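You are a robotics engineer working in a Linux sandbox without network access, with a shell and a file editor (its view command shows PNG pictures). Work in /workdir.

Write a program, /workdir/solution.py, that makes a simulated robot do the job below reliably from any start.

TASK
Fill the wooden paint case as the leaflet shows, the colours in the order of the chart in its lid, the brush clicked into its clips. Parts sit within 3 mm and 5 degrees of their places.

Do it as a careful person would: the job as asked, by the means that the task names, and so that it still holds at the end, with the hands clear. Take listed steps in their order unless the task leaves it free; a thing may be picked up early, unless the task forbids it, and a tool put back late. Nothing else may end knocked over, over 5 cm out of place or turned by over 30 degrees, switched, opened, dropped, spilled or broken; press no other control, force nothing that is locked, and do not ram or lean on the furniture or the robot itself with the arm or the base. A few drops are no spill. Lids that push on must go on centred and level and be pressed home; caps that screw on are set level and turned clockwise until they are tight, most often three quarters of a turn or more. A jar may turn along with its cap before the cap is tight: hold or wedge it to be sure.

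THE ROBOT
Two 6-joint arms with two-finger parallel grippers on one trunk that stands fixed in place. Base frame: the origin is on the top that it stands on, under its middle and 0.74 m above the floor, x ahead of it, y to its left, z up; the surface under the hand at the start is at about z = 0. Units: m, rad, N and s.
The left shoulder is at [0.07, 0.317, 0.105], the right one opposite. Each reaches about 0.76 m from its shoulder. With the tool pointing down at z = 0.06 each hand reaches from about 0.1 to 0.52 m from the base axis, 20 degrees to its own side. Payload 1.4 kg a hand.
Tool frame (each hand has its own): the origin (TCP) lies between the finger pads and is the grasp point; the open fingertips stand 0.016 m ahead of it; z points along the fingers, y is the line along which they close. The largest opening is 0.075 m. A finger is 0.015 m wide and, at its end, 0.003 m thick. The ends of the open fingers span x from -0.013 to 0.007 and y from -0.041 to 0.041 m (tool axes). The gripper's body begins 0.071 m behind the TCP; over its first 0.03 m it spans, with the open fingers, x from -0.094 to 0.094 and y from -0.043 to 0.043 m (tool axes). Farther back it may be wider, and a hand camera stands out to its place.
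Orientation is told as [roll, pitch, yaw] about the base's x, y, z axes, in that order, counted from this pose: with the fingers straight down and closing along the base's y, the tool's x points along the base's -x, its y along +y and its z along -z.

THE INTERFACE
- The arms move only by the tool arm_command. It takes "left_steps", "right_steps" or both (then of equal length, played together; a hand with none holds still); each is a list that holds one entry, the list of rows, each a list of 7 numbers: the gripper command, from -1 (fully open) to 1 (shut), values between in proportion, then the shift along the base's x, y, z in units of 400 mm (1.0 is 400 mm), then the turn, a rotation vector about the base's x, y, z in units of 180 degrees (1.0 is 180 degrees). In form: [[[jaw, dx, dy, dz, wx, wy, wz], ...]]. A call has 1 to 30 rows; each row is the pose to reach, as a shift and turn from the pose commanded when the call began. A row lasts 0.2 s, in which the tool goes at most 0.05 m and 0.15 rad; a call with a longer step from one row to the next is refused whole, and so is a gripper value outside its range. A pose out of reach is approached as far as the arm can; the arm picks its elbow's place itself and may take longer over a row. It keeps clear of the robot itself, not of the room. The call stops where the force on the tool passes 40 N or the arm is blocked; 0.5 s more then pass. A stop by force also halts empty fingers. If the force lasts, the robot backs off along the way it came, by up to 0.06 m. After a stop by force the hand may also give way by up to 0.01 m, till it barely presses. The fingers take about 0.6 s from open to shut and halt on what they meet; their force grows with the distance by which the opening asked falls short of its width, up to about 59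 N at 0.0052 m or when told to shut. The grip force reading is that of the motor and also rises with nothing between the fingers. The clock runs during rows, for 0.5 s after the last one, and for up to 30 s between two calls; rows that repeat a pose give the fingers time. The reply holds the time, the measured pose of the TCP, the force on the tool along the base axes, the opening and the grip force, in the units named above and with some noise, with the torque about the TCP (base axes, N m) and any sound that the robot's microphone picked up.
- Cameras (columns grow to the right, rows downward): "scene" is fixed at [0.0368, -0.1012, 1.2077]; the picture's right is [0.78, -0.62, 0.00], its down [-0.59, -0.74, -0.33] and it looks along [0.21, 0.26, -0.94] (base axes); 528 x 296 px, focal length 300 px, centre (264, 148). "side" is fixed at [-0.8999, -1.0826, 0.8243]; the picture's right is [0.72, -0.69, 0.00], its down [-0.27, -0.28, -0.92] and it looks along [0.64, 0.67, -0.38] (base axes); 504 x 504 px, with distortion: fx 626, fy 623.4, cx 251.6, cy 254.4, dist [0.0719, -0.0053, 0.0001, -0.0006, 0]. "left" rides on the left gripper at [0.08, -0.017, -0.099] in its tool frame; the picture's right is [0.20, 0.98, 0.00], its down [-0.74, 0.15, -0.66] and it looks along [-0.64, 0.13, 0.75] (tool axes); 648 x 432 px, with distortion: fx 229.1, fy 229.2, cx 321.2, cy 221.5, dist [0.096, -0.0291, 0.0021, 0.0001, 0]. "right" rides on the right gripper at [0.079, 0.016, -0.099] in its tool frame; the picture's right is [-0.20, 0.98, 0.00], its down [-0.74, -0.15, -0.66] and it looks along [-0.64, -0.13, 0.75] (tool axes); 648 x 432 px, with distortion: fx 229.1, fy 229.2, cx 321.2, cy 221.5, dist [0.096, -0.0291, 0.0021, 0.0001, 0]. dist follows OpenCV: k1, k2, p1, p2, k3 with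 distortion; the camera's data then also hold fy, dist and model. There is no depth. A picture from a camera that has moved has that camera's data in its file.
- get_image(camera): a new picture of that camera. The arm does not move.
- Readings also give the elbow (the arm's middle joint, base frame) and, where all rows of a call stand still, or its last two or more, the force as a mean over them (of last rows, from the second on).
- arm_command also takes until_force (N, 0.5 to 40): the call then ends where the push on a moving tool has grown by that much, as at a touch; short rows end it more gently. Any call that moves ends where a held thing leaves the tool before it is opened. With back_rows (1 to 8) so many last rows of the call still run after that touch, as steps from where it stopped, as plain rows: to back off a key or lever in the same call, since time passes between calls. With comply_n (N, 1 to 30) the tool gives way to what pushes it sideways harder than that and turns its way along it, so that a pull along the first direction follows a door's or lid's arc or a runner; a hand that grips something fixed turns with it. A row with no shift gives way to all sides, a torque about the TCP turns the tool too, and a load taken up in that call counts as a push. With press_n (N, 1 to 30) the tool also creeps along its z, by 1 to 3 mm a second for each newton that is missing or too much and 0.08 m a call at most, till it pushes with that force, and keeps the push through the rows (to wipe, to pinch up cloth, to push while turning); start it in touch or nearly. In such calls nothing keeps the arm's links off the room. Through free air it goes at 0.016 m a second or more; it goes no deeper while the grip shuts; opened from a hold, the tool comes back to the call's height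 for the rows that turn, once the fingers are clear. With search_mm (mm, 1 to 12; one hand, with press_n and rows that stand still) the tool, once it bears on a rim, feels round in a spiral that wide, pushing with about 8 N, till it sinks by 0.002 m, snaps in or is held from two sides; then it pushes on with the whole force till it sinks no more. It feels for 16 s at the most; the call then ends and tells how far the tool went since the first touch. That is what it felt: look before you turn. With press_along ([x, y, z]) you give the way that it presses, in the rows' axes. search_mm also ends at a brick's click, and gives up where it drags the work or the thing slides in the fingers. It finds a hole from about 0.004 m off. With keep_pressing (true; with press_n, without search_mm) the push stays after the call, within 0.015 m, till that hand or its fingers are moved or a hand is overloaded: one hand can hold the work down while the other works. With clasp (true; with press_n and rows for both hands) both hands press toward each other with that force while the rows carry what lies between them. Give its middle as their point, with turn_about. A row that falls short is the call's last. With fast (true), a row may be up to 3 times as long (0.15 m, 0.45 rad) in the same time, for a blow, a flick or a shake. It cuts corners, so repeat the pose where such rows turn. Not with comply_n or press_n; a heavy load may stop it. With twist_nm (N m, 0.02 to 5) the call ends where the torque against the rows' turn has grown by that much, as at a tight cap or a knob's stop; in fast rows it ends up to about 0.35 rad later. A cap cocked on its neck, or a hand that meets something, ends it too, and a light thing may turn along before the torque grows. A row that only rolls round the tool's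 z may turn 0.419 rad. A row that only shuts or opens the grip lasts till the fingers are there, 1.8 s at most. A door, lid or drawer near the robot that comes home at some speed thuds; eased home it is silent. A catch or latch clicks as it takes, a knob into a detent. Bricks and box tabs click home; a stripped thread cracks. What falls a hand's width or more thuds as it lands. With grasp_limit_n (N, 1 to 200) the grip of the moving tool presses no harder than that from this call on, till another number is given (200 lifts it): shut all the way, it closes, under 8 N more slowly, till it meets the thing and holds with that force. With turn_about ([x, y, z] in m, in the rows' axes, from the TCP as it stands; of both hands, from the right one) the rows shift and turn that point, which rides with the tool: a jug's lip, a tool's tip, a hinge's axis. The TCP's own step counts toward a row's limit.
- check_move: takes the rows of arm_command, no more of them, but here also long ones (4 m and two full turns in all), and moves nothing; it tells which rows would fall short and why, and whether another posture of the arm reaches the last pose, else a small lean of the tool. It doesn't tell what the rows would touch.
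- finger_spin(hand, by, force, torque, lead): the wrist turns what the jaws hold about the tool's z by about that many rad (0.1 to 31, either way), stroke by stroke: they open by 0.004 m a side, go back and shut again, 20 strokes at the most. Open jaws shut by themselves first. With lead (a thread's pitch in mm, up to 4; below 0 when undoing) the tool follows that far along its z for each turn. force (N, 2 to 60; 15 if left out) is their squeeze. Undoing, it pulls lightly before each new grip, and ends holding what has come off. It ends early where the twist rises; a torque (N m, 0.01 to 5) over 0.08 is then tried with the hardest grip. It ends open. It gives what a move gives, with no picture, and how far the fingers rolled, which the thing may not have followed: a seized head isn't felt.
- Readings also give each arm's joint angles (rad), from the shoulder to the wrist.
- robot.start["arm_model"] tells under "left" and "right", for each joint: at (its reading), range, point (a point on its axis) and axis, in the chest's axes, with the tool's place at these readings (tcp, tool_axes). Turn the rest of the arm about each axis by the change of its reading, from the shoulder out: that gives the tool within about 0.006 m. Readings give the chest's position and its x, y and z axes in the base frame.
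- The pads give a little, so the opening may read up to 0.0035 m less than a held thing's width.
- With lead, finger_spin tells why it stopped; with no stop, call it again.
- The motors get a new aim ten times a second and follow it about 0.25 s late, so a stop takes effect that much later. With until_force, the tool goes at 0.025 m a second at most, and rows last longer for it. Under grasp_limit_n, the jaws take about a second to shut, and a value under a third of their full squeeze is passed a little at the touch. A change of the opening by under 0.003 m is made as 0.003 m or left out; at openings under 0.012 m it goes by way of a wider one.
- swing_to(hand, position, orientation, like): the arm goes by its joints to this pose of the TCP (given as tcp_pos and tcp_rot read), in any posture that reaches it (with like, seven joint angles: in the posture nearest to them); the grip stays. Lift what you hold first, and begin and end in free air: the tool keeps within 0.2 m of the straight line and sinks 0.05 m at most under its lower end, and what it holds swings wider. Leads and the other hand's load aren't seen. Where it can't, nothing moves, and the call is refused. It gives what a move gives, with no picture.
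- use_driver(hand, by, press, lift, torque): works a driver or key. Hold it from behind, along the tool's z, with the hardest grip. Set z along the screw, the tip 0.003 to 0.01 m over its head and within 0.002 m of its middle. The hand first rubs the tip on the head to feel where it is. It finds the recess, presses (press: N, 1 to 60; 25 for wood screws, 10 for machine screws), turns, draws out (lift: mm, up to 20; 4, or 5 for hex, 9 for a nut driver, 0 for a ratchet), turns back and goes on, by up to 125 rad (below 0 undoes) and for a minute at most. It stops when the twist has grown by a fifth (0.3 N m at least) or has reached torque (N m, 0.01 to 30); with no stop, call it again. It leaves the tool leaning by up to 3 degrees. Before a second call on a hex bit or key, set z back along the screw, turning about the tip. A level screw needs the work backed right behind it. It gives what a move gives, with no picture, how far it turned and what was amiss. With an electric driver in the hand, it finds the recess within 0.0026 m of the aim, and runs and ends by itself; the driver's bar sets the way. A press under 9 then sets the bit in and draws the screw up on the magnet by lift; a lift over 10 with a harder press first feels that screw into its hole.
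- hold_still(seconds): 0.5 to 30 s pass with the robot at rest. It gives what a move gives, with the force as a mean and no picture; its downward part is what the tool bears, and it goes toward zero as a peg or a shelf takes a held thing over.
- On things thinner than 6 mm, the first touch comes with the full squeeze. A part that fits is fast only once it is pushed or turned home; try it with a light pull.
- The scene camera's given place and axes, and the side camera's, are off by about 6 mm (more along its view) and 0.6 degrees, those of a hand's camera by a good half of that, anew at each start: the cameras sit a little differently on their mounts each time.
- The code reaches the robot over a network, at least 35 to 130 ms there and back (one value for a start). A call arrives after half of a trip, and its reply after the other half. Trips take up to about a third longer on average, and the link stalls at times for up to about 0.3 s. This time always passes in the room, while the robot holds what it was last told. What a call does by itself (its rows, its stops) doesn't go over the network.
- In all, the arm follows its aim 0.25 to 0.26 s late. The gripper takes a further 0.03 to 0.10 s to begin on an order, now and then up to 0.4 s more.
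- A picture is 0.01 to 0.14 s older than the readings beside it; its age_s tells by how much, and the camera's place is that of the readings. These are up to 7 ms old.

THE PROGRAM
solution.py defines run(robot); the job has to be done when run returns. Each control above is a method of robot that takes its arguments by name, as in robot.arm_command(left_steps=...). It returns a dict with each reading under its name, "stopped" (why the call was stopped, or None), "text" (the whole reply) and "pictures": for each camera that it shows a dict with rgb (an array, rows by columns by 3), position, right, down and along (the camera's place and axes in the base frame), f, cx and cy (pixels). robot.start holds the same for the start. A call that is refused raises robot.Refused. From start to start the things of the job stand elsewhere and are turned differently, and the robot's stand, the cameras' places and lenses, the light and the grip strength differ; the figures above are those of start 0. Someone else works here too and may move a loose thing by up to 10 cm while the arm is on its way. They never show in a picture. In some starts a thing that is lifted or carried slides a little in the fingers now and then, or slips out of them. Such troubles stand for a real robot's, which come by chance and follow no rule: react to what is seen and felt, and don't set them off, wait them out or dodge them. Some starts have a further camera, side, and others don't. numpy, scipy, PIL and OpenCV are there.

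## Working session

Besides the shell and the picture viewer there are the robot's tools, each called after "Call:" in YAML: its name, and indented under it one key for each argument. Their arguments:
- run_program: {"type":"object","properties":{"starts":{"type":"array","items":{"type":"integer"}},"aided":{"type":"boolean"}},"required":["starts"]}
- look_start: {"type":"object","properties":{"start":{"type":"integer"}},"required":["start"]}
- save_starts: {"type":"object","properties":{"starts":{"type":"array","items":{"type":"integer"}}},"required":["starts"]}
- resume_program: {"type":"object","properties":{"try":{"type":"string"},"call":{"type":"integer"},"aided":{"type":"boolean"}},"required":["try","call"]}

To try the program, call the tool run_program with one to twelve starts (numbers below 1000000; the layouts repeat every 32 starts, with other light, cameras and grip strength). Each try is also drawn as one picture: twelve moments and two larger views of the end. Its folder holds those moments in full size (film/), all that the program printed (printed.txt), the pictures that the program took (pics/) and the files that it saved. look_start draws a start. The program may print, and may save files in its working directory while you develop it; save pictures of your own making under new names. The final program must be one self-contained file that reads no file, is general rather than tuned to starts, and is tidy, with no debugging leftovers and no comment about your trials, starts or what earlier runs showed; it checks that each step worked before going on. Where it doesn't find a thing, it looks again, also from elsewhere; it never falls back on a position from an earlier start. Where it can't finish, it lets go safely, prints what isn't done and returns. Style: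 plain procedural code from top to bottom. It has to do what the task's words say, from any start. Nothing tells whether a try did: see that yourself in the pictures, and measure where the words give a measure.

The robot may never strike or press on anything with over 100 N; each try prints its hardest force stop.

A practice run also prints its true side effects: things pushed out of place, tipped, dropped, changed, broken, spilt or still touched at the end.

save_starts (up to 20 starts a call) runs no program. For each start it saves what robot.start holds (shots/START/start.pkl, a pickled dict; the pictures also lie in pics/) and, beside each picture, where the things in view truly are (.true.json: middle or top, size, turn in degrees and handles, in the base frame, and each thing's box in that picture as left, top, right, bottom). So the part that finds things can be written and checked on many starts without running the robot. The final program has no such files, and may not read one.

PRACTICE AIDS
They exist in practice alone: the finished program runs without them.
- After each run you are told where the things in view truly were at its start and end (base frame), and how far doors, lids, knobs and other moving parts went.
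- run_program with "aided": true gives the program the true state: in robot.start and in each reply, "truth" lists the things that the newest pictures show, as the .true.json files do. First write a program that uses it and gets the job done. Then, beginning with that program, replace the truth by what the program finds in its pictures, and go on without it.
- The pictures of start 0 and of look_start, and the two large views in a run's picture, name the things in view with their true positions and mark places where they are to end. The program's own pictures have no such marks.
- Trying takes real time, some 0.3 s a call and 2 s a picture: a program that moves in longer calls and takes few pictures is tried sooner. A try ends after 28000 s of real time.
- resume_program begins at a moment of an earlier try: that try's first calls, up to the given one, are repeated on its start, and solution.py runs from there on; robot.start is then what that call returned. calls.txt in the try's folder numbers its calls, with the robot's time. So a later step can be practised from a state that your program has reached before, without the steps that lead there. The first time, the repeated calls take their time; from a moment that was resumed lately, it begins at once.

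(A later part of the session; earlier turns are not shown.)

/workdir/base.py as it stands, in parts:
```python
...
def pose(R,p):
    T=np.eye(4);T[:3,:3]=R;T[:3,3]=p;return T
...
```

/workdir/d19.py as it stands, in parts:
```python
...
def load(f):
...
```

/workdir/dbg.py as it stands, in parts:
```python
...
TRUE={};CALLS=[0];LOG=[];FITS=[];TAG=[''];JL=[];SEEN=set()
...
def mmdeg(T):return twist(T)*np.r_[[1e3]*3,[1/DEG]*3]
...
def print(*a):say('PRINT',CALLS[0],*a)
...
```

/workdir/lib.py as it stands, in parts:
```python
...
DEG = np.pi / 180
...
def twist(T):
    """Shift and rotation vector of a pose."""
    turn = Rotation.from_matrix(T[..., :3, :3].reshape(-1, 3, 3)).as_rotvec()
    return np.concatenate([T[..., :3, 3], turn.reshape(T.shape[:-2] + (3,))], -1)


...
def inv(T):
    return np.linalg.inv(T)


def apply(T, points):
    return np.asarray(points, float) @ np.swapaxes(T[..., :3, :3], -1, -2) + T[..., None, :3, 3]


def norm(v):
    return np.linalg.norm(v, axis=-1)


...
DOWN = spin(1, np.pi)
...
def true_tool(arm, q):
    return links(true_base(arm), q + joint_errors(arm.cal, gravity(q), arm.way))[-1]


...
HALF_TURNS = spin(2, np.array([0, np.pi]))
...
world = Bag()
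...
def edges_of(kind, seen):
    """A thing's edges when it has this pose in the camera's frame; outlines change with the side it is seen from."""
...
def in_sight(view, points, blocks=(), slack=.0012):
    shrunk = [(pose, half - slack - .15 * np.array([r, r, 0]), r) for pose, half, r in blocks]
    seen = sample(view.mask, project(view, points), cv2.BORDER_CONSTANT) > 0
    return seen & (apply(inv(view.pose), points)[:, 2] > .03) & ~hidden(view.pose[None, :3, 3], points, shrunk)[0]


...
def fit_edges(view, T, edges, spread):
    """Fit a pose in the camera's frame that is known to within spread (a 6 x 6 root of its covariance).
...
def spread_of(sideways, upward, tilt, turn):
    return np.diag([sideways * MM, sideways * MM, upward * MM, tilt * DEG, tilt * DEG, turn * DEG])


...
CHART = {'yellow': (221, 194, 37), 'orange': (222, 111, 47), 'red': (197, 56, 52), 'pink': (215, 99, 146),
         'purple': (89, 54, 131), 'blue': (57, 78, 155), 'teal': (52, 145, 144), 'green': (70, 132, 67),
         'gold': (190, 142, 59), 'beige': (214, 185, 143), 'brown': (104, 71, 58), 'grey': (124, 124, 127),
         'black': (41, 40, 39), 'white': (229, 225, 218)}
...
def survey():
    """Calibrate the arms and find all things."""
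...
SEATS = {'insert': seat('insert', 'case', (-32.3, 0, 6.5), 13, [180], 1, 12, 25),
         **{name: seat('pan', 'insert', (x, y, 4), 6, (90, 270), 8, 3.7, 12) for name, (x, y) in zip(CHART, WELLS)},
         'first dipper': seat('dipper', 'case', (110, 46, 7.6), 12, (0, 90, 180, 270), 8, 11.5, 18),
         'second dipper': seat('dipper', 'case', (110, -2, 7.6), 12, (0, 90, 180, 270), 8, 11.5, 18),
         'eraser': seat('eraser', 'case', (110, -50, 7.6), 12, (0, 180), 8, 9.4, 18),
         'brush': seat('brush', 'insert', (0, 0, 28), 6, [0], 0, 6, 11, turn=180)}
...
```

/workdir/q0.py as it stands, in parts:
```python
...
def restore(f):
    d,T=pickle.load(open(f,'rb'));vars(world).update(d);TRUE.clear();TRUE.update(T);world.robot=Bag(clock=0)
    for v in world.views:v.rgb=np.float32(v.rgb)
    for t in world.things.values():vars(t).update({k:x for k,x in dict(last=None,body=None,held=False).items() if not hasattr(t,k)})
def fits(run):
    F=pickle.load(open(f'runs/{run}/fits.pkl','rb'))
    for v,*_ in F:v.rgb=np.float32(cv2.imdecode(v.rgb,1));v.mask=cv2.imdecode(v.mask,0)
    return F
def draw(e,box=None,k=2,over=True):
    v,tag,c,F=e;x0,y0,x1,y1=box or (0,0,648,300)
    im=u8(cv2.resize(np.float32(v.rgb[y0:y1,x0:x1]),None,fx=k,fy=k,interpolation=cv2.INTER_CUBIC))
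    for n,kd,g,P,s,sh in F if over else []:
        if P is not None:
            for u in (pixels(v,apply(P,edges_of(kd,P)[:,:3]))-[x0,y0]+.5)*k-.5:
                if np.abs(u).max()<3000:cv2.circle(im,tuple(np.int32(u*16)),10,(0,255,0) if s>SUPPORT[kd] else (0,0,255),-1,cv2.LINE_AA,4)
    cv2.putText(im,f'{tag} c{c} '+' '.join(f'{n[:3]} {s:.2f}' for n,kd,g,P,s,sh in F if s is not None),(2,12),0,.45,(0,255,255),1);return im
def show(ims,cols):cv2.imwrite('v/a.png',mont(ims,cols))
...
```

```bash
cd /workdir && dmesg 2>/dev/null | grep -i -E "oom|killed" | tail -4 | cut -c1-200; sed -n '/^yellow call 72/,/^yellow call 138/p' runs/016_start13/log.txt | cut -c1-170; grep -E "^   !!" runs/016_start1/log.txt | cut -c1-330 | awk '{k=$0; gsub(/[0-9.]+/,"",k); c[k]++; if(c[k]<=1)print}' | head -20
```

```text
yellow call 72 ('left', 2.3, 'w', 36, 'lean', 24, '') 0.1s
   c76 loc yellow (1.0, 1.0) [-0.5 -0.2 0.3 0.2 1.0 0.0] 
   c78 loc yellow (1.0, 1.0) [-1.1 -0.2 0.3 -0.0 0.4 0.1] 
   c82 load [1.0, 1.0]  [0.2 0.2 -0.5 -0.2 -1.0 0.0] w35.1 F [0.1 0.0 -2.0]
   c85 load [0.76, 0.79]  [1.6 -0.4 1.4 0.4 -4.2 0.0] w35.1 F [-0.4 -0.4 -0.4]
   c85 loc insert (0.94, 0.71) [0.5 0.9 -0.3 0.0 0.0 -0.1] rel [0.8 -0.6 34.6 6.8 -3.2 -0.3]
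   c88 load [0.79, 0.79]  [1.8 -0.0 0.9 0.2 -1.6 -0.3] w35.1 F [0.5 -1.0 -0.4]
   c88 loc insert (0.91, 0.62) [1.3 1.2 0.2 0.0 0.1 0.1] rel [-3.0 2.3 11.7 8.0 2.7 0.5]
   c94 load [0.79, 0.79]  [1.4 -0.1 1.4 0.1 1.4 -0.1] w35.1 F [-0.4 1.2 -0.4]
   c94 loc insert (0.95, 0.61) [-0.6 -0.7 -0.3 -0.1 -0.0 -0.1] rel [0.2 2.8 11.8 8.3 2.9 0.1]
   c97 load [0.9, 0.9]  [1.1 -0.2 1.7 0.3 2.7 -0.1] w35.1 F [-1.8 0.4 2.1]
   c97 loc insert (0.91, 0.7) [0.0 -0.4 -0.6 -0.0 0.1 0.0] rel [4.3 -3.4 7.4 -1.1 -0.1 -0.1]
   c97 IN yellow [5.5 7.4 1.1] MISSED
   c101 load [0.79, 0.79]  [1.4 -0.2 1.7 0.3 2.2 -0.2] w35.1 F [-1.6 2.4 -1.0]
   c101 loc insert (0.92, 0.69) [1.3 1.1 -0.5 0.0 0.1 -0.0] rel [0.8 4.0 34.8 7.8 -0.3 0.1]
   c106 load [0.9, 0.72]  [1.2 -0.2 1.6 0.4 2.6 -0.3] w35.1 F [-0.5 0.5 -0.4]
   c106 loc insert (0.94, 0.61) [0.3 0.0 0.7 -0.0 -0.0 -0.0] rel [-0.9 2.2 11.0 7.8 0.6 -0.3]
   c109 load [0.9, 0.9]  [1.2 -0.2 1.6 0.2 2.2 -0.1] w35.1 F [-0.8 0.7 0.2]
   c109 loc insert (0.91, 0.69) [-0.4 -0.5 -0.8 0.0 0.1 0.0] rel [4.4 -1.7 7.1 -0.5 -1.5 -0.3]
   c109 IN yellow [4.7 7.1 1.6] MISSED
   c113 load [0.97, 0.97]  [1.3 -0.2 1.7 0.4 1.5 -0.2] w35.1 F [3.0 -2.0 -0.3]
   c113 loc insert (0.95, 0.74) [1.3 0.4 -0.0 -0.1 -0.0 0.1] rel [-0.3 -1.6 31.0 -7.6 -0.5 -0.0]
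   c116 load [0.93, 0.79]  [1.2 -0.2 1.6 0.3 2.4 -0.2] w35.1 F [-1.0 0.8 0.2]
   c116 loc insert (0.92, 0.7) [0.1 0.2 -0.2 0.1 0.0 -0.0] rel [-0.1 -3.6 12.6 -8.4 0.9 0.1]
   c119 load [0.9, 0.9]  [1.3 -0.1 1.4 0.1 2.3 -0.1] w35.1 F [0.3 0.3 3.6]
   c119 loc insert (0.92, 0.64) [-0.5 0.4 -0.8 0.0 0.1 -0.2] rel [3.5 1.1 7.1 0.2 -1.2 0.2]
   c119 IN yellow [3.6 7.1 1.3] MISSED
   c123 load [0.93, 0.97]  [1.4 -0.2 1.6 0.3 1.2 -0.2] w35.1 F [0.8 -0.4 -0.6]
   c123 loc insert (0.94, 0.74) [1.5 0.9 -0.4 -0.0 0.0 -0.1] rel [-0.9 -1.8 30.7 -7.7 -0.9 -0.2]
   c125 load [0.93, 0.76]  [1.2 -0.2 1.6 0.3 2.2 -0.1] w35.1 F [-0.6 0.1 -0.4]
   c125 loc insert (0.89, 0.7) [-0.2 -0.3 -0.1 0.1 0.0 0.0] rel [-0.3 -2.5 13.1 -8.1 0.8 0.0]
   c128 load [0.86, 0.9]  [1.3 -0.1 1.4 0.2 2.3 -0.1] w35.1 F [-1.3 0.2 1.8]
   c128 loc insert (0.92, 0.65) [0.1 0.7 -0.6 0.0 0.1 -0.0] rel [3.2 0.3 7.2 -0.2 -0.6 0.4]
   c128 IN yellow [3.2 7.2 0.7] MISSED
   NO WAY IN
   c132 load [0.97, 1.0]  [1.3 -0.2 1.7 0.1 1.7 0.2] w35.1 F [0.9 -2.6 -0.2]
   c138 loc yellow (1.0, 1.0) [0.2 -0.1 -0.1 0.1 1.0 0.2] 
yellow call 138 ('right', 1.4, 'w', 36, 'lean', 8, '') 0.2s
   !! 4 None ["right joints allow a turn about the tool's z of"]
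   !! 146 None ["left hand out of reach, approached as far as the arm can: row 3 (row 3: the arm would meet the robot's body; short by 0.006 m and 0.0 rad)", 'left hand out of reach, approached as far as the arm can']
   !! 147 None ["left hand out of reach, approached as far as the arm can: row 1 (row 1: the arm would meet the robot's body; short by 0.004 m and 0.017 rad)"]
   !! 176 None ['left hand out of reach, approached as far as the arm can: row 2 (row 2: joint 4 at its end (1 is at the shoulder); short by 0.006 m and 0.017 rad)']
   !! 327 stopped in row 5 (left hand): the arm was blocked (arm near the robot's body); the commanded pose is now the measured one ['stops so far: 1', "stopped in row 5 (left hand): the arm was blocked (arm near the robot's body); the commanded pose is now the measured one", 'stops so far', 'stopped in row 5 (left hand)']
   !! 328 None ['stops so far: 1']
   !! 399 None ["left hand out of reach, approached as far as the arm can: row 18 (row 18: the arm would meet the robot's body; short by 0.007 m and 0.087 rad)", 'stops so far: 1']
   !! 591 None ['left hand out of reach, approached as far as the arm can: row 19 (row 19: joint 4 at its end (1 is at the shoulder); short by 0.017 m and 0.035 rad)', 'stops so far: 1']
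   !! 772 None ["left hand out of reach, approached as far as the arm can: row 16 (row 16: the arm can't take that pose from this posture; short by 0.02 m and 0.07 rad)", 'stops so far: 1']
   !! 896 stopped in row 6 (left hand): the force on the tool passed its limit at 40 N (the readings are from after the stop); the commanded pose is now the measured one ['stops so far: 2, the hardest at 40 N', 'stopped in row 6 (left hand): the force on the tool passed its limit at 40 N (the readings are from after the stop); t
   !! 897 None ['stops so far: 2, the hardest at 40 N']
   !! 1030 None ["left hand out of reach, approached as far as the arm can: row 13 (row 13: the arm would meet the robot's body; short by 0.006 m and 0.017 rad)", 'stops so far: 2, the hardest at 40 N']
   !! 1406 stopped in row 25 (left hand): the held thing left the tool; the commanded pose is now the measured one ['heard: thud', 'stops so far: 2, the hardest at 40 N', 'stopped in row 25 (left hand): the held thing left the tool; the commanded pose is now the measured one', 'heard', 'stopped in row 25 (left hand)']
   !! 1796 None ['left hand out of reach, approached as far as the arm can: row 8 (row 8: joint 4 at its end (1 is at the shoulder); short by 0.019 m and 0.035 rad)', 'stops so far: 2, the hardest at 40 N']
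   !! 2073 stopped in row 8 (left hand): the held thing left the tool; the commanded pose is now the measured one ['stops so far: 2, the hardest at 40 N', 'stopped in row 8 (left hand): the held thing left the tool; the commanded pose is now the measured one', 'stopped in row 8 (left hand)']
```

```bash
cd /workdir && python3 - <<'EOF'
s=open('q0.py').read()
s=s.replace("""    F=pickle.load(open(f'runs/{run}/fits.pkl','rb'))
    for v,*_ in F:v.rgb=np.float32(cv2.imdecode(v.rgb,1));v.mask=cv2.imdecode(v.mask,0)
    return F""","""    F=pickle.load(open(f'runs/{run}/fits.pkl','rb'))
    F=[e for e in F if calls is None or e[2] in calls]
    for v,*_ in F:v.rgb=np.float32(cv2.imdecode(v.rgb,1));v.mask=cv2.imdecode(v.mask,0)
    return F""").replace("def fits(run):","def fits(run,calls=None):")
open('q0.py','w').write(s)
EOF
python3 -c "
from q0 import *
F=fits('016_start13',(82,85,94,97,116,119))
for e in F:e[3][:]=e[3][:1]+e[3][-1:]
show([draw(e,(230,120,420,270),2.5) for e in F],3)
"
```

```text
(no output)
```

View /workdir/v/a.png

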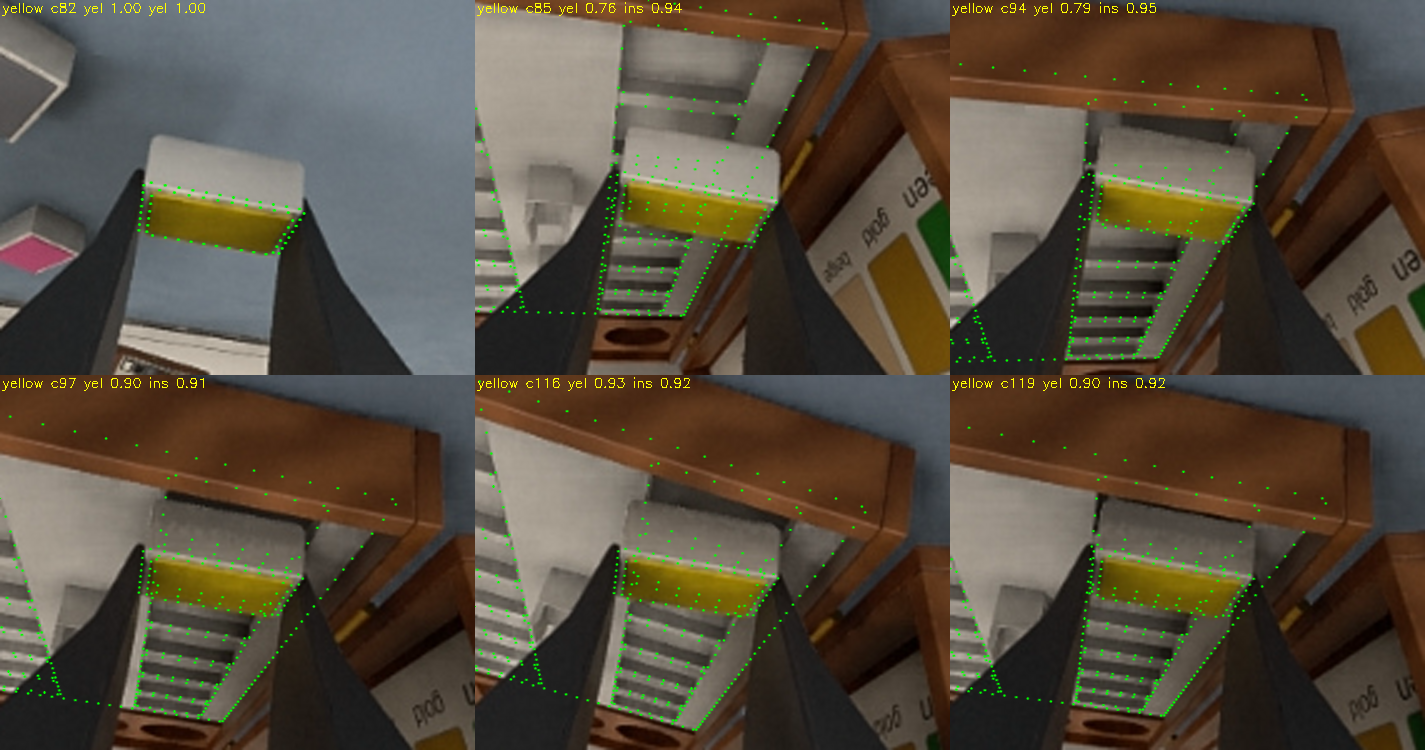

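```bash
cd /workdir && for s in 13 1; do python3 - <<EOF
import re
L=open('runs/016_start$s/log.txt').read().split('\n')
head=''
for i,l in enumerate(L):
    if re.match(r'^[a-z].* call ',l):head=l[l.index('('):l.rindex(')')+1] if '(' in l else ''
    if ' IN ' in l and 'WAY' not in l:
        r=lambda x:x[x.index('rel'):] if 'rel' in x else x
        print(l.strip()[:52].ljust(52),head.replace("'","").replace(' ',''),r(L[i-3])[4:],r(L[i-1])[4:],L[i-2].split(']')[0].split('load')[-1])
EOF
done | cut -c1-200 | head -70
```

```text
c68 IN insert [1.0 0.2 0.2] ok                       (right,1.4,w,15,lean,16,) [1.9 0.6 25.7 -0.2 -1.0 0.1] [0.4 0.9 0.2 0.1 0.2 -0.1]  [0.99, 0.99
c97 IN yellow [5.5 7.4 1.1] MISSED                   (left,2.3,w,36,lean,24,) [0.2 2.8 11.8 8.3 2.9 0.1] [4.3 -3.4 7.4 -1.1 -0.1 -0.1]  [0.9, 0.9
c109 IN yellow [4.7 7.1 1.6] MISSED                  (left,2.3,w,36,lean,24,) [-0.9 2.2 11.0 7.8 0.6 -0.3] [4.4 -1.7 7.1 -0.5 -1.5 -0.3]  [0.9, 0.9
c119 IN yellow [3.6 7.1 1.3] MISSED                  (left,2.3,w,36,lean,24,) [-0.1 -3.6 12.6 -8.4 0.9 0.1] [3.5 1.1 7.1 0.2 -1.2 0.2]  [0.9, 0.9
c128 IN yellow [3.2 7.2 0.7] MISSED                  (left,2.3,w,36,lean,24,) [-0.3 -2.5 13.1 -8.1 0.8 0.0] [3.2 0.3 7.2 -0.2 -0.6 0.4]  [0.86, 0.9
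c163 IN yellow [0.5 -0.5 0.4] ok                     (right,1.4,w,36,lean,8,) [0.2 2.0 13.6 8.1 0.0 -0.4] [-0.1 0.5 -0.5 -0.2 0.4 -0.0]  [1.0, 1.0
c189 IN orange [0.8 0.8 0.9] ok                      (right,1.8,w,36,lean,16,) [0.3 3.2 15.0 7.7 -1.1 0.1] [-0.7 0.3 0.8 -0.1 0.9 -0.1]  [1.0, 1.0
c210 IN red [1.3 1.1 0.6] ok                         (right,2.4,w,36,lean,24,) [-0.2 -1.9 11.2 -7.7 0.1 0.0] [-1.3 0.0 1.1 -0.1 0.6 0.1]  [0.93, 0.97
c239 IN pink [0.3 1.2 1.0] ok                        (left,3.1,w,36,lean,32,) [-0.7 -2.8 9.4 -8.1 -0.6 -0.1] [-0.3 -0.1 1.2 0.1 -1.0 0.0]  [0.93, 1.0
c259 IN purple [1.6 1.0 3.4] ok                      (left,3.0,w,36,lean,32,) [-0.6 -2.6 10.2 -7.9 0.8 0.1] [1.6 0.3 1.0 0.2 -3.4 -0.1]  [0.93, 0.93
c299 IN blue [1.5 1.3 4.0] ok                        (right,3.9,w,36,lean,40,) [0.1 3.7 14.0 7.4 -4.0 -0.6] [-1.0 1.1 1.3 -0.3 4.0 -0.4]  [1.0, 1.0
c431 IN green [0.2 0.5 0.4] ok                       (right,1.1,w,36,lean,0,) [-0.8 2.3 13.5 7.9 0.2 0.1] [-0.2 0.2 0.5 -0.4 0.2 -0.1]  [0.88, 0.88
c456 IN gold [1.6 1.4 0.4] ok                        (right,1.4,w,36,lean,8,) [-0.3 2.5 11.6 8.0 0.2 -0.1] [-1.5 -0.4 1.4 -0.4 -0.2 -0.1]  [1.0, 1.0
c511 IN brown [1.7 7.2 0.6] MISSED                   (right,2.1,w,36,lean,24,) [-0.4 1.5 11.9 7.9 -0.1 -0.0] [1.3 -1.2 7.2 -0.3 -0.5 -0.3]  [1.0, 1.0
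c521 IN brown [2.3 7.2 0.9] MISSED                   (right,2.1,w,36,lean,24,) [-0.1 -1.8 11.1 -7.7 1.0 -0.1] [1.8 1.4 7.2 0.1 -0.9 0.2]  [1.0, 1.0
c534 IN brown [1.6 1.3 0.6] ok                       (right,2.1,w,36,lean,24,) [-0.4 2.5 10.6 8.3 0.4 0.2] [-1.6 0.1 1.3 -0.6 -0.0 0.2]  [1.0, 1.0
c579 IN grey [2.3 1.7 0.8] ok                        (right,1.9,w,36,lean,24,) [0.1 1.6 11.5 8.2 0.1 -0.1] [-2.3 0.1 1.7 -0.4 0.7 0.3]  [0.9, 0.93
c635 IN black [2.8 7.9 1.9] MISSED                   (right,2.4,w,36,lean,32,) [-0.8 1.9 11.7 7.6 -0.6 0.0] [2.1 -1.8 7.9 -0.2 -1.9 -0.1]  [1.0, 1.0
c647 IN black [4.3 7.7 1.4] MISSED                   (right,2.4,w,36,lean,32,) [-0.8 3.3 12.4 8.1 0.1 0.2] [2.3 -3.6 7.7 -0.1 -1.4 -0.4]  [1.0, 1.0
c660 IN black [3.2 8.2 2.4] MISSED                   (right,2.4,w,36,lean,32,) [-0.3 2.2 11.1 7.2 -1.3 0.3] [2.6 -1.8 8.2 -0.2 -2.3 -0.4]  [1.0, 1.0
c700 IN black [1.7 2.4 0.1] ok                       (right,2.4,w,36,lean,32,) [-0.9 2.4 9.4 7.0 -1.2 0.2] [-1.7 -0.3 2.4 -0.0 0.1 0.2]  [0.93, 0.97
c727 IN white [2.9 7.4 6.0] MISSED                   (right,3.2,w,36,lean,40,) [0.2 2.2 13.9 7.3 -6.5 -0.6] [1.2 -2.7 7.4 -0.0 6.0 -0.3]  [0.79, 0.72
c756 IN white [3.3 6.6 4.4] MISSED                   (right,3.2,w,36,lean,40,) [-0.8 -0.7 10.0 -8.0 -0.1 0.2] [-2.4 2.2 6.6 -0.5 4.3 -0.9]  [0.9, 0.69
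c66 IN insert [1.0 -0.2 0.1] ok                      (left,1.9,w,16,lean,32,) [2.8 -0.3 24.8 0.0 -0.9 0.0] [1.0 0.1 -0.2 0.1 -0.1 0.0]  [0.96, 0.96
c92 IN yellow [1.2 0.8 2.0] ok                       (left,1.6,w,36,lean,16,) [0.3 3.0 11.4 8.1 -1.9 -0.3] [-1.2 0.0 0.8 -0.2 2.0 0.1]  [1.0, 1.0
c113 IN orange [0.6 0.2 0.7] ok                      (left,1.1,w,36,lean,0,) [0.0 2.0 10.7 8.2 0.3 -0.3] [0.5 -0.4 0.2 -0.3 0.6 -0.2]  [0.88, 0.9
c133 IN red [1.0 0.9 0.7] ok                         (left,3.0,w,36,lean,32,) [-1.1 2.9 11.1 8.3 0.8 0.1] [-1.0 -0.1 0.9 0.1 0.7 0.2]  [1.0, 0.93
c368 IN teal [1.0 -0.1 0.2] ok                       (left,1.2,w,36,lean,0,) ! 367 None ['stops so far: 1'] [0.6 -0.7 -0.1 -0.2 -0.0 -0.3]  [1.0, 1.0
c388 IN green [1.0 0.1 0.3] ok                       (left,1.1,w,36,lean,0,) ! 387 None ['stops so far: 1'] [0.6 -0.8 0.1 0.3 -0.0 0.1]  [0.93, 0.93
c1013 IN eraser [0.9 2.2 0.8] ok                     (left,0.7,w,14,lean,8,) ! 1012 None ['stops so far: 2, the hardest at 40 N'] [0.8 -0.5 2.2 0.1 -0.8 -0.6]  [None, None
c1074 IN pink [1.4 1.7 4.1] ok                       (left,3.3,w,24,lean,16,) ! 1073 None ['stops so far: 2, the hardest at 40 N'] [0.5 -1.3 1.7 -4.1 0.4 0.3]  [1.0, 1.0
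c1205 IN purple [0.8 2.0 5.7] ok                     (left,2.6,w,24,lean,16,) ! 1204 None ['stops so far: 2, the hardest at 40 N'] [0.3 -0.7 2.0 -5.7 -0.0 0.5]  [1.0, 1.0
```

```bash
cd /workdir && cat > q6.py <<'EOF'
from q0 import *
import re
restore('runs/016_start13/survey.pkl')
ims=[]
for run in ('016_start13','016_start1'):
    L=open(f'runs/{run}/log.txt').read()
    ok={int(c):n for c,n in re.findall(r'c(\d+) IN (\w+) \[.*\] ok',L) if n in CHART}
    for e in fits(run,ok):
        v=e[0];n=ok[e[2]];I=[x for x in e[3] if x[0]=='insert'][-1][3];g,tight=e[3][0][2:4];loose=e[3][1][3]
        H=I@SEATS[n].home
        S=min(HALF_TURNS,key=lambda S:norm(twist(inv(H)@g@S)[3:]))
        E=edges_of('pan',H);s=in_sight(v,apply(v.pose@H,E[:,:3]),[])
        f=fit_edges(v,H,E[s],spread_of(3,3,5,2))
        print(e[2],n.ljust(7),'eye',inv(H)[:3,3]*1e3,'anchor',mmdeg(inv(H)@g@S)[:5],'tight',mmdeg(inv(H)@tight@S)[:5],'free',mmdeg(inv(H)@f.pose)[:5],s.sum(),len(s))
        e[3][:]=[(n,'pan',H,H,1,1)]
        if run=='016_start13' and len(ims)<8:ims.append(draw(e,(255,150,375,245),3))
show(ims,4)
EOF
python3 q6.py
```

```text
163 yellow  eye [-99.7  15.9 113.8] anchor [ 1.   0.5  0.4 -0.2 -1.2] tight [-0.1  0.5 -0.5 -0.2  0.4] free [-0.2  0.7 -0.4 -1.   0.6] 35 60
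189 orange  eye [-111.4   15.6  103.2] anchor [-0.7  0.5  0.6  0.1  0.5] tight [-0.7  0.3  0.8 -0.1  0.9] free [-1.4  0.5  1.3 -1.1  1.4] 35 60
210 red     eye [-122.9   14.8   89.1] anchor [-1.4  0.   0.7 -0.3  0.7] tight [-1.3  0.   1.1 -0.1  0.6] free [ 0.1 -0.3  0.4 -0.   0.1] 29 60
239 pink    eye [-128.1  -15.    63.4] anchor [ 0.4 -0.   2.8  0.  -1.4] tight [-0.3 -0.1  1.2  0.1 -1. ] free [ 1.1 -0.3  0.7  0.3 -1.2] 31 60
259 purple  eye [-126.1  -14.4   66.7] anchor [0.1 0.4 0.3 0.  0.9] tight [ 1.6  0.3  1.   0.2 -3.4] free [ 0.3 -0.   1.5  0.3 -3.3] 29 60
299 blue    eye [-135.    17.3   61.6] anchor [-1.1  1.   1.5 -0.3  4.3] tight [-1.   1.1  1.3 -0.3  4. ] free [ 0.8  2.6  5.6 -0.1 10. ] 35 60
431 green   eye [-83.9  16.2 128.4] anchor [-0.1  0.1  0.9 -0.4  0.1] tight [-0.2  0.2  0.5 -0.4  0.2] free [ 1.1  0.3 -0.8 -0.6 -0.9] 42 72
456 gold    eye [-103.    15.5  113.5] anchor [-1.2 -0.5  1.5 -0.7 -1.4] tight [-1.5 -0.4  1.4 -0.4 -0.2] free [-0.2 -0.6  0.2 -0.1 -0.7] 31 60
534 brown   eye [-125.3   15.6   87.5] anchor [-1.  -0.1  2.4 -0.7 -0.8] tight [-1.6  0.1  1.3 -0.6 -0. ] free [-0.6  0.2  0.8 -0.8 -0.3] 31 60
579 grey    eye [-124.4   15.1   87.5] anchor [-2.9  0.1  0.8 -0.5  0.7] tight [-2.3  0.1  1.7 -0.4  0.7] free [-1.6  0.1  1.3 -1.3  0.5] 33 60
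700 black   eye [-134.1   14.2   69.5] anchor [-1.7 -0.5  2.3 -0.4 -0.1] tight [-1.7 -0.3  2.4 -0.   0.1] free [ 0.6  0.6  1.5  0.6 -0.3] 30 60
92 yellow  eye [-104.4  -16.1  100.4] anchor [-0.8 -0.2  0.4 -0.2  1.6] tight [-1.2  0.   0.8 -0.2  2. ] free [-1.7 -0.   1.2  1.   2.1] 30 60
113 orange  eye [-76.4 -15.7 124.5] anchor [ 0.1 -0.1  0.5 -0.2  1.6] tight [ 0.5 -0.4  0.2 -0.3  0.6] free [ 1.9 -0.4 -1.3 -0.3 -0.7] 44 72
133 red     eye [-124.2  -17.2   68.7] anchor [-1.7 -0.1  0.2 -0.   1.6] tight [-1.  -0.1  0.9  0.1  0.7] free [ 0.5 -0.4  1.9 -0.  -4.6] 30 60
368 teal    eye [-77.9 -16.1 123.1] anchor [-1.  -0.4 -0.5 -0.1  1.1] tight [ 0.6 -0.7 -0.1 -0.2 -0. ] free [ 1.9 -0.6 -1.5  0.3 -1.1] 47 72
388 green   eye [-77.3 -18.1 121.7] anchor [ 0.  -0.5  0.3  0.3  0.7] tight [ 0.6 -0.8  0.1  0.3 -0. ] free [ 2.  -0.8 -1.4  0.4 -1.4] 46 72
1074 pink    eye [  18.  -100.6  107.3] anchor [ 0.3 -1.   1.5 -3.3  0.4] tight [ 0.5 -1.3  1.7 -4.1  0.4] free [ 0.6 -1.6  1.9 -4.3  0.5] 32 64
1205 purple  eye [ 17.4 -98.6 109. ] anchor [ 0.1 -0.8  1.5 -4.9  0.2] tight [ 0.3 -0.7  2.  -5.7 -0. ] free [ 0.4 -1.2  2.3 -5.8 -0.2] 29 64
```

View /workdir/v/a.png

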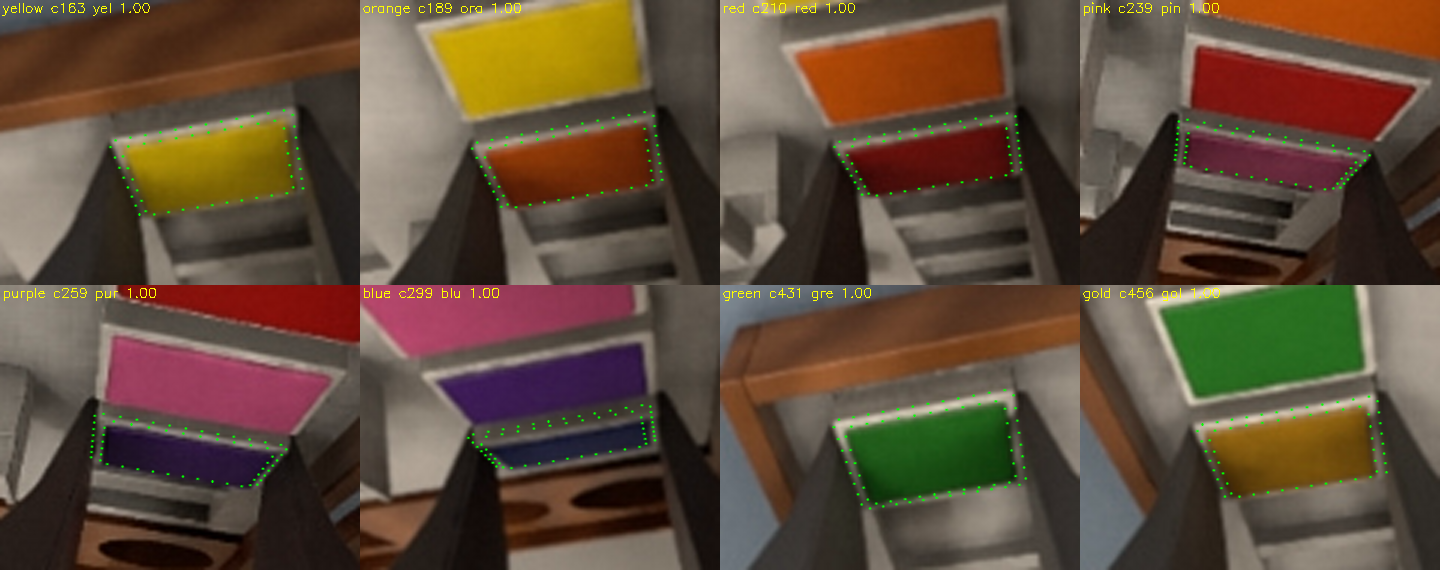

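```bash
cd /workdir && cat > q7.py <<'EOF'
from q0 import *
restore('runs/016_start13/end.pkl')
F=fits('016_start13',range(322,362))
t=world.things['teal'];print([(e[2],e[1]) for e in F])
print(TRUE['teal paint pan'])
ims=[draw(e,(0,0,648,330),.75,False) for e in F[:9]]
show(ims,3)
JL=pickle.load(open('runs/016_start13/joints.pkl','rb'))
for c,n,aim,q,f,tq,w in JL:
    if 328<=c<=337 or 770<=c<=781:
        a=world.arms[n=='right'];T=true_tool(a,q);print(c,n,np.round(q,2).tolist(),T[:3,3]*1e3,'lean',round(np.arccos(-T[2,2])/DEG),f,w)
EOF
python3 q7.py; sed -n '/^teal call 322/,/SEEK teal 338/p' runs/016_start13/log.txt | cut -c1-150;  sed -n '/c756 IN/,$p' runs/016_start13/log.txt | cut -c1-150 | head -20
```

```text
[(322, 'teal'), (326, 'teal'), (328, 'teal'), (332, 'teal'), (340, 'seek'), (342, 'seek'), (345, 'seek'), (348, 'seek'), (351, 'seek'), (355, 'seek'), (357, 'seek'), (360, 'seek')]
{'name': 'teal paint pan', 'centre': [0.34, 0.258, 0.008], 'size': [0.024, 0.036, 0.016], 'yaw': -58.0, 'tilt': 180, 'foot_top_z': [0.0, 0.016]}
329 left [-0.2, 0.24, 1.96, 0.94, 0.0, 0.79] [341.9 269.7  26.7] lean 0 [0.7 0.5 0.6] 0.0451
330 left [-0.21, 0.24, 1.96, 0.94, 0.0, 0.79] [342.  269.6  25.2] lean 0 [0.8 0.3 0.6] 0.0354
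331 left [-0.2, 0.2, 1.87, 1.07, 0.0, 0.79] [342.6 269.6  60.3] lean 0 [-0.1 -0.1  0.1] 0.0354
335 left [-0.72, 0.13, 1.96, 1.05, -0.0, 1.35] [299.4 141.2  58.2] lean 1 [0.4 0.5 0.1] 0.0
337 left [-0.72, 0.13, 1.96, 1.05, -0.0, 1.35] [299.6 141.1  58.2] lean 1 [-0.4  0.   0.1] 0.0059
770 right [0.37, 0.79, 1.25, 0.22, -0.06, 0.23] [617.7 -76.9  41.1] lean 48 [-0.6 -0.1  2.3] 0.0351
772 right [0.39, 0.69, 1.51, -0.11, 0.03, 0.25] [617.7 -77.9  47.8] lean 58 [0.5 0.3 3.3] 0.0351
773 right [0.39, 0.69, 1.51, -0.11, 0.04, 0.25] [617.8 -77.8  47.3] lean 58 [-0.2 -0.1  2.7] 0.0351
774 right [0.4, 0.7, 1.51, -0.11, 0.05, 0.26] [617.4 -76.4  41.8] lean 57 [0.  0.7 0.8] 0.0351
775 right [0.39, 0.71, 1.5, -0.11, 0.03, 0.25] [618.2 -75.7  40.6] lean 57 [-0.7  0.7  2.4] 0.0351
776 right [0.39, 0.7, 1.5, -0.11, 0.04, 0.25] [618.2 -76.4  41. ] lean 57 [0.1 2.1 1. ] 0.0351
780 right [0.42, 0.67, 1.44, 0.01, 0.12, 0.2] [615.7 -76.2  64.2] lean 56 [ 0.9  0.9 -0.8] 0.0351
781 right [0.1, 0.63, 1.04, 1.31, -0.48, 1.62] [ 499.  -145.9  157.3] lean 30 [ 0.1  0.1 -0.9] 0.0351
teal call 322 ('left', 6.3, 'w', 36, 'lean', 0, 'via spot') 2.4s
   c326 loc teal (1.0, 1.0) [1.1 -0.1 1.5 -0.1 0.2 -0.2] 
   c328 loc teal (1.0, 1.0) [0.0 -0.1 -0.1 0.0 0.2 -0.1] 
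   c332 load [0.79, 0.77]  [-0.2 -0.3 -0.4 0.1 -0.8 0.0] w35.4 F [-0.1 -0.1 0.1]
   !! 333 stopped in row 7 (left hand): the held thing left the tool; the commanded pose is now the measured one ['stopped in row 7 (left hand): the h
PRINT 333 the left arm was stopped: stopped in row 7 (left hand): the held thing left the tool; the commanded pose is now the measured one
   NO WAY IN
PRINT 336 the teal has slipped out
   LOST teal (0.77, 0.6)
   SEEK teal 338
   c756 IN white [3.3 6.6 4.4] MISSED
   c760 load [0.83, 0.31]  [-0.1 0.2 0.2 -0.2 -1.2 0.0] w35.1 F [2.2 0.3 0.9]
   c760 loc insert (0.87, 0.23) [1.4 -0.7 -0.2 0.2 -0.3 0.3] rel [0.6 2.6 28.5 8.3 -4.4 0.8]
   c763 load [0.28, 0.59] SLID [-2.9 -0.3 -6.4 3.0 4.3 -2.2] w35.1 F [3.3 0.7 -0.4]
   c763 loc insert (0.72, 0.25) [-0.2 0.2 -0.3 0.2 -0.0 0.1] rel [-5.1 -0.7 19.4 3.9 5.4 -0.2]
   c769 load [0.61, 0.58]  [1.1 0.6 0.9 0.3 2.5 0.1] w35.1 F [-0.8 -0.7 1.9]
   c769 loc insert (0.81, 0.21) [-0.1 -0.7 -0.6 -0.2 0.1 -0.2] rel [-1.1 3.7 13.5 7.9 2.3 0.4]
   c771 load [0.27, 0.55] SLID [1.1 0.2 1.5 -2.2 12.0 0.3] w35.1 F [-0.6 -0.1 2.3]
   c771 loc insert (0.83, 0.15) [0.2 -0.9 0.3 0.1 -0.1 0.1] rel [-3.7 4.2 12.1 9.6 9.5 3.0]
   c777 load [0.5, 0.5]  [-0.0 0.2 -0.0 -0.4 0.1 0.5] w35.1 F [0.1 2.1 1.0]
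   c777 loc insert (0.67, 0.11) [-1.0 0.3 0.0 -0.2 0.2 0.3] rel [0.1 5.9 12.9 9.2 -0.3 0.1]
   !! 778 stopped in row 30 (right hand): the arm was blocked (hand on something outside); the commanded pose is now the measured one ['stops so far: 
PRINT 778 the right arm was stopped: stopped in row 30 (right hand): the arm was blocked (hand on something outside); the commanded pose is now the me
   !! 779 None ['stops so far: 1']
   !! 780 None ['stops so far: 1']
   NO WAY IN
PRINT 780 there is nowhere to set the white down
   NO WAY IN
PRINT 780 there is nowhere to set the white down
   NO WAY IN
```

View /workdir/v/a.png

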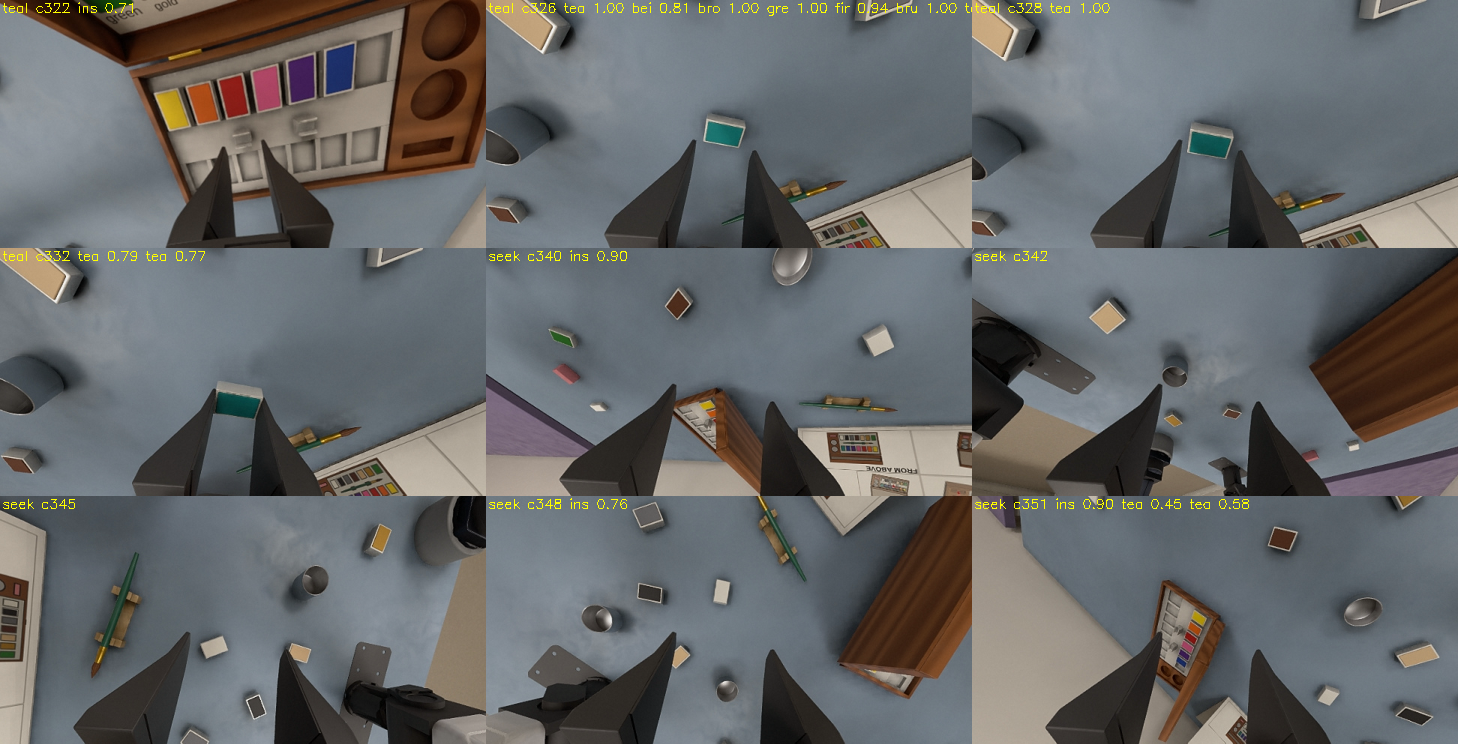

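```bash
cd /workdir
cat > q8.py <<'EOF'
from q0 import *
restore('runs/016_start1/end.pkl')
JL=pickle.load(open('runs/016_start1/joints.pkl','rb'))
for c,n,aim,q,f,tq,w in JL:
    if any(a<=c<=b for a,b in [(144,149),(175,177),(235,236),(325,329),(398,399),(590,591),(771,772),(893,898),(1029,1030),(1403,1408),(1795,1796),(2070,2075)]):
        a=world.arms[n=='right'];T=true_tool(a,q);print(c,n,np.round(q,2).tolist(),np.round(aim-q,2).tolist(),T[:3,3]*1e3,'lean',round(np.arccos(-T[2,2])/DEG),w)
for k in TRUE.values():print(k['name'][:12],k['centre'],k['tilt'],end='; ')
EOF
python3 q8.py; grep -v " loc \| load \|stops so far\| seat " runs/016_start1/log.txt | cut -c1-120 | awk '{k=$0; gsub(/[0-9.]+/,"",k); c[k]++; if(c[k]<=1)print}' | sed -n 8,200p | head -70
```

```text
144 left [-1.29, -0.24, 2.3, 1.1, 0.05, 0.29] [-0.0, -0.0, 0.0, 0.0, -0.01, 0.0] [107.8 147.7  59.7] lean 1 0.0454
146 left [-1.29, -0.24, 2.35, 1.05, 0.05, 0.3] [-0.0, 0.01, 0.02, -0.03, -0.01, -0.0] [108.  151.   47.2] lean 0 0.0454
147 left [-1.29, -0.24, 2.35, 1.05, 0.05, 0.3] [0.0, 0.02, 0.03, -0.04, -0.01, -0.01] [108.  151.   47.2] lean 0 0.0454
148 left [-1.29, -0.24, 2.35, 1.05, 0.05, 0.3] [0.0, 0.03, 0.04, -0.05, -0.02, -0.01] [108.  151.   47.1] lean 0 0.0454
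149 left [-1.29, -0.24, 2.35, 1.05, 0.05, 0.3] [0.0, 0.04, 0.05, -0.06, -0.02, -0.01] [108.  151.   47.1] lean 0 0.0454
175 left [-1.78, -0.37, 2.26, 1.38, -0.23, 1.42] [-0.04, -0.0, 0.14, -0.13, -0.03, -0.07] [107.3 140.3 110.5] lean 17 0.006
176 left [-1.71, -0.45, 2.26, 1.53, -0.25, 1.46] [0.42, 0.2, 0.04, -0.42, 0.3, -1.16] [126.9 173.8 127.4] lean 20 0.044
235 left [-1.7, -0.41, 2.41, 1.37, -0.21, 1.42] [0.44, 0.24, 0.03, -0.45, 0.28, -1.15] [122.7 180.9  80.7] lean 19 0.006
325 left [-0.65, -0.26, 2.38, 1.3, -0.03, 1.05] [1.27, 0.1, 0.07, -0.38, 0.09, -1.66] [176.4 269.5  61.2] lean 15 0.0
326 left [-0.65, -0.26, 2.38, 1.3, -0.03, 1.05] [1.27, 0.1, 0.07, -0.38, 0.09, -1.66] [176.4 269.6  61.2] lean 15 0.006
329 left [-0.56, -0.38, 2.41, 1.35, -0.11, 1.28] [0.0, -0.0, -0.0, 0.0, 0.0, 0.0] [181.1 297.3  72.9] lean 15 0.05
398 left [-0.34, 0.09, 1.96, 1.12, 0.03, 0.15] [-0.0, -0.01, 0.0, 0.0, -0.0, 0.0] [289.2 220.   69.9] lean 0 0.0735
399 left [0.42, -0.36, 2.38, 1.31, 0.11, -0.42] [0.14, -0.08, 0.09, -0.05, -0.01, -0.08] [159.2 309.3  73.3] lean 10 0.0435
590 left [-0.47, -0.12, 2.12, 1.18, 0.04, -0.19] [0.07, -0.08, 0.11, -0.07, 0.02, -0.14] [218.3 202.2  81.7] lean 1 0.006
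771 left [0.42, 0.24, 1.34, 1.3, -0.15, -0.23] [0.65, 0.46, -0.04, -0.17, 0.2, -0.24] [377.3 454.7 178.5] lean 19 0.006
894 left [-0.05, 0.18, 1.64, 1.25, -0.24, 0.79] [0.65, 0.04, -0.46, 0.22, 0.09, -0.25] [372.4 353.7 135.7] lean 17 0.0748
898 left [0.06, 0.4, 1.64, 0.96, -0.12, 0.58] [0.0, 0.0, -0.0, -0.01, -0.01, -0.0] [423.5 363.3  52.3] lean 12 0.0623
1030 left [1.03, -0.65, 2.46, 1.17, 0.25, 0.98] [0.01, -0.03, 0.05, -0.01, 0.0, -0.01] [127.7 410.2  71.1] lean 16 0.0333
1403 left [-0.45, -0.15, 1.79, 1.41, -0.65, 1.3] [-0.03, 0.0, 0.03, -0.01, -0.01, -0.05] [329.6 314.6 233.8] lean 39 0.023
1407 left [0.31, -0.13, 1.57, 1.24, 0.07, -0.83] [-0.0, -0.0, 0.0, -0.01, -0.0, 0.0] [361.7 349.6 236.1] lean 28 0.0
1795 left [1.05, 0.6, 1.21, 1.35, -0.03, -1.34] [0.04, -0.1, 0.26, -0.16, 0.05, -0.08] [300.8 639.1  82. ] lean 3 0.0529
1796 left [0.96, 0.12, 1.25, 1.53, -0.11, -1.18] [0.03, -0.19, 0.22, -0.05, 0.05, -0.04] [265.8 555.5 236. ] lean 17 0.0749
2070 left [1.07, 0.14, 2.08, 0.46, 0.02, 0.05] [0.04, -0.07, -0.02, 0.13, 0.04, -0.03] [236.1 613.6  32.9] lean 27 0.0335
2071 left [1.06, 0.12, 1.99, 0.51, 0.01, 0.05] [0.03, -0.07, -0.02, 0.12, 0.04, -0.03] [245.3 628.4  61.6] lean 30 0.0335
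2075 left [0.8, 0.43, 1.55, 0.68, -0.09, -0.05] [-0.0, 0.0, -0.0, 0.0, -0.0, -0.0] [371.5 631.2  70.8] lean 29 0.006
wooden paint [0.421, 0.553, 0.039] 10; white pan in [0.395, 0.567, 0.052] 10; yellow paint [0.331, 0.641, 0.054] 10; orange paint [0.357, 0.627, 0.05] 10; red paint pa [0.384, 0.614, 0.047] 10; pink paint p [0.41, 0.601, 0.043] 10; purple paint [0.437, 0.588, 0.039] 10; blue paint p [0.243, 0.351, 0.236] 11; teal paint p [0.491, 0.562, 0.032] 10; green paint  [0.298, 0.572, 0.063] 10; gold paint p [0.377, 0.425, 0.008] 0; beige paint  [0.154, 0.3, 0.008] 0; brown paint  [0.199, 0.216, 0.008] 0; grey paint p [0.217, 0.669, 0.008] 0; black paint  [0.275, 0.624, 0.008] 0; white paint  [0.172, 0.136, 0.008] 0;    c92 IN yellow [1.2 0.8 2.0] ok
orange call 96 ('left', 1.1, 'w', 36, 'lean', 0, '') 0.1s
   c113 IN orange [0.6 0.2 0.7] ok
red call 117 ('left', 3.0, 'w', 36, 'lean', 32, '') 0.1s
   c133 IN red [1.0 0.9 0.7] ok
pink call 137 ('left', 3.5, 'w', 24, 'lean', 16, '') 0.1s
purple call 143 ('left', 2.2, 'w', 36, 'lean', 0, '') 0.1s
   !! 146 None ["left hand out of reach, approached as far as the arm can: row 3 (row 3: the arm would meet the robot's 
PRINT 157 the purple is not between the fingers
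   !! 176 None ['left hand out of reach, approached as far as the arm can: row 2 (row 2: joint 4 at its end (1 is at the
blue call 235 ('left', 1.1, 'w', 36, 'lean', 0, '') 0.1s
   !! 236 None ['left hand out of reach, approached as far as the arm can: row 15 (row 15: joint 4 at its end (1 is at t
PRINT 250 the blue is not between the fingers
teal call 326 ('left', 1.2, 'w', 36, 'lean', 0, '') 0.1s
PRINT 327 the left arm was stopped: stopped in row 5 (left hand): the arm was blocked (arm near the robot's body); the c
   NO WAY IN
   c368 IN teal [1.0 -0.1 0.2] ok
green call 372 ('left', 1.1, 'w', 36, 'lean', 0, '') 0.2s
   c388 IN green [1.0 0.1 0.3] ok
gold call 392 ('left', 2.5, 'w', 24, 'lean', 0, '') 0.1s
beige call 398 ('left', 1.2, 'w', 36, 'lean', 8, '') 0.1s
PRINT 412 the beige is not between the fingers
brown call 494 ('left', 1.1, 'w', 36, 'lean', 0, '') 0.2s
PRINT 508 the brown is not between the fingers
grey call 590 ('left', 1.1, 'w', 36, 'lean', 0, '') 0.1s
PRINT 605 the grey is not between the fingers
black call 681 ('left', 1.1, 'w', 36, 'lean', 0, '') 0.1s
PRINT 695 the black is not between the fingers
white call 771 ('left', 1.1, 'w', 36, 'lean', 0, '') 0.2s
PRINT 786 the white is not between the fingers
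first dipper call 862 ('left', 1.5, 'w', 40, 'lean', 24, '') 0.6s
second dipper call 868 ('left', 0.4, 'w', 40, 'lean', 16, '') 0.7s
   LOST second dipper None
PRINT 871 the second dipper is not where it was
   SEEK second dipper 872
   found False
   better case pose False 0.5s
PRINT 888 the second dipper cannot be found
   found True
PRINT 896 the left arm was stopped: stopped in row 6 (left hand): the force on the tool passed its limit at 40 N (the re
   LOST first dipper (0.26, 0.73)
   LOST second dipper (0.34, 1.0)
eraser call 904 ('left', 0.7, 'w', 14, 'lean', 8, '') 0.2s
   LOST case (0.06, 0.31)
PRINT 916 the case is not where it was
   SEEK case 916
PRINT 937 the case cannot be found
   c1013 IN eraser [0.9 2.2 0.8] ok
brush call 1017 None 4.3s
PRINT 1017 the brush cannot be gripped
   c1074 IN pink [1.4 1.7 4.1] ok
pink call 1078 ('left', 12.4, 'w', 43, 'lean', 24, 'via spot') 1.8s
PRINT 1092 the pink is not between the fingers
pink call 1094 None 1.5s
   better case pose True 1.4s
SLIDE 1094 [-42.0 -0.0 -0.9 -0.0 -0.0 0.0] ['first dipper', 'second dipper', 'brush']
first dipper call 1094 ('left', 4.3, 'w', 40, 'lean', 0, 'via spot') 4.9s
PRINT 1109 the first dipper is not between the fingers
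SLIDE 1111 [-42.0 -0.0 -0.9 0.0 -0.0 0.0] ['first dipper', 'second dipper', 'brush']
SLIDE 1143 [-42.0 -0.0 -0.9 0.0 0.0 -0.0] ['first dipper', 'second dipper', 'brush']
   c1205 IN purple [0.8 2.0 5.7] ok
purple call 1209 None 1.3s
SLIDE 1209 [-36.4 21.0 -0.5 -0.0 -0.0 -0.0] ['first dipper', 'brush']
PRINT 1211 the first dipper is not where it was
SLIDE 1212 [-36.4 21.0 -0.5 -0.0 -0.0 -0.0] ['brush']
   LOST pink (0.25, 1.0)
   LOST purple (0.18, 0.92)
PRINT 1235 the insert is not where it was
   LOST blue (0.97, 0.5)
black call 1770 ('left', 8.1, 'w', 39, 'lean', 0, 'via spot') 6.3s
```

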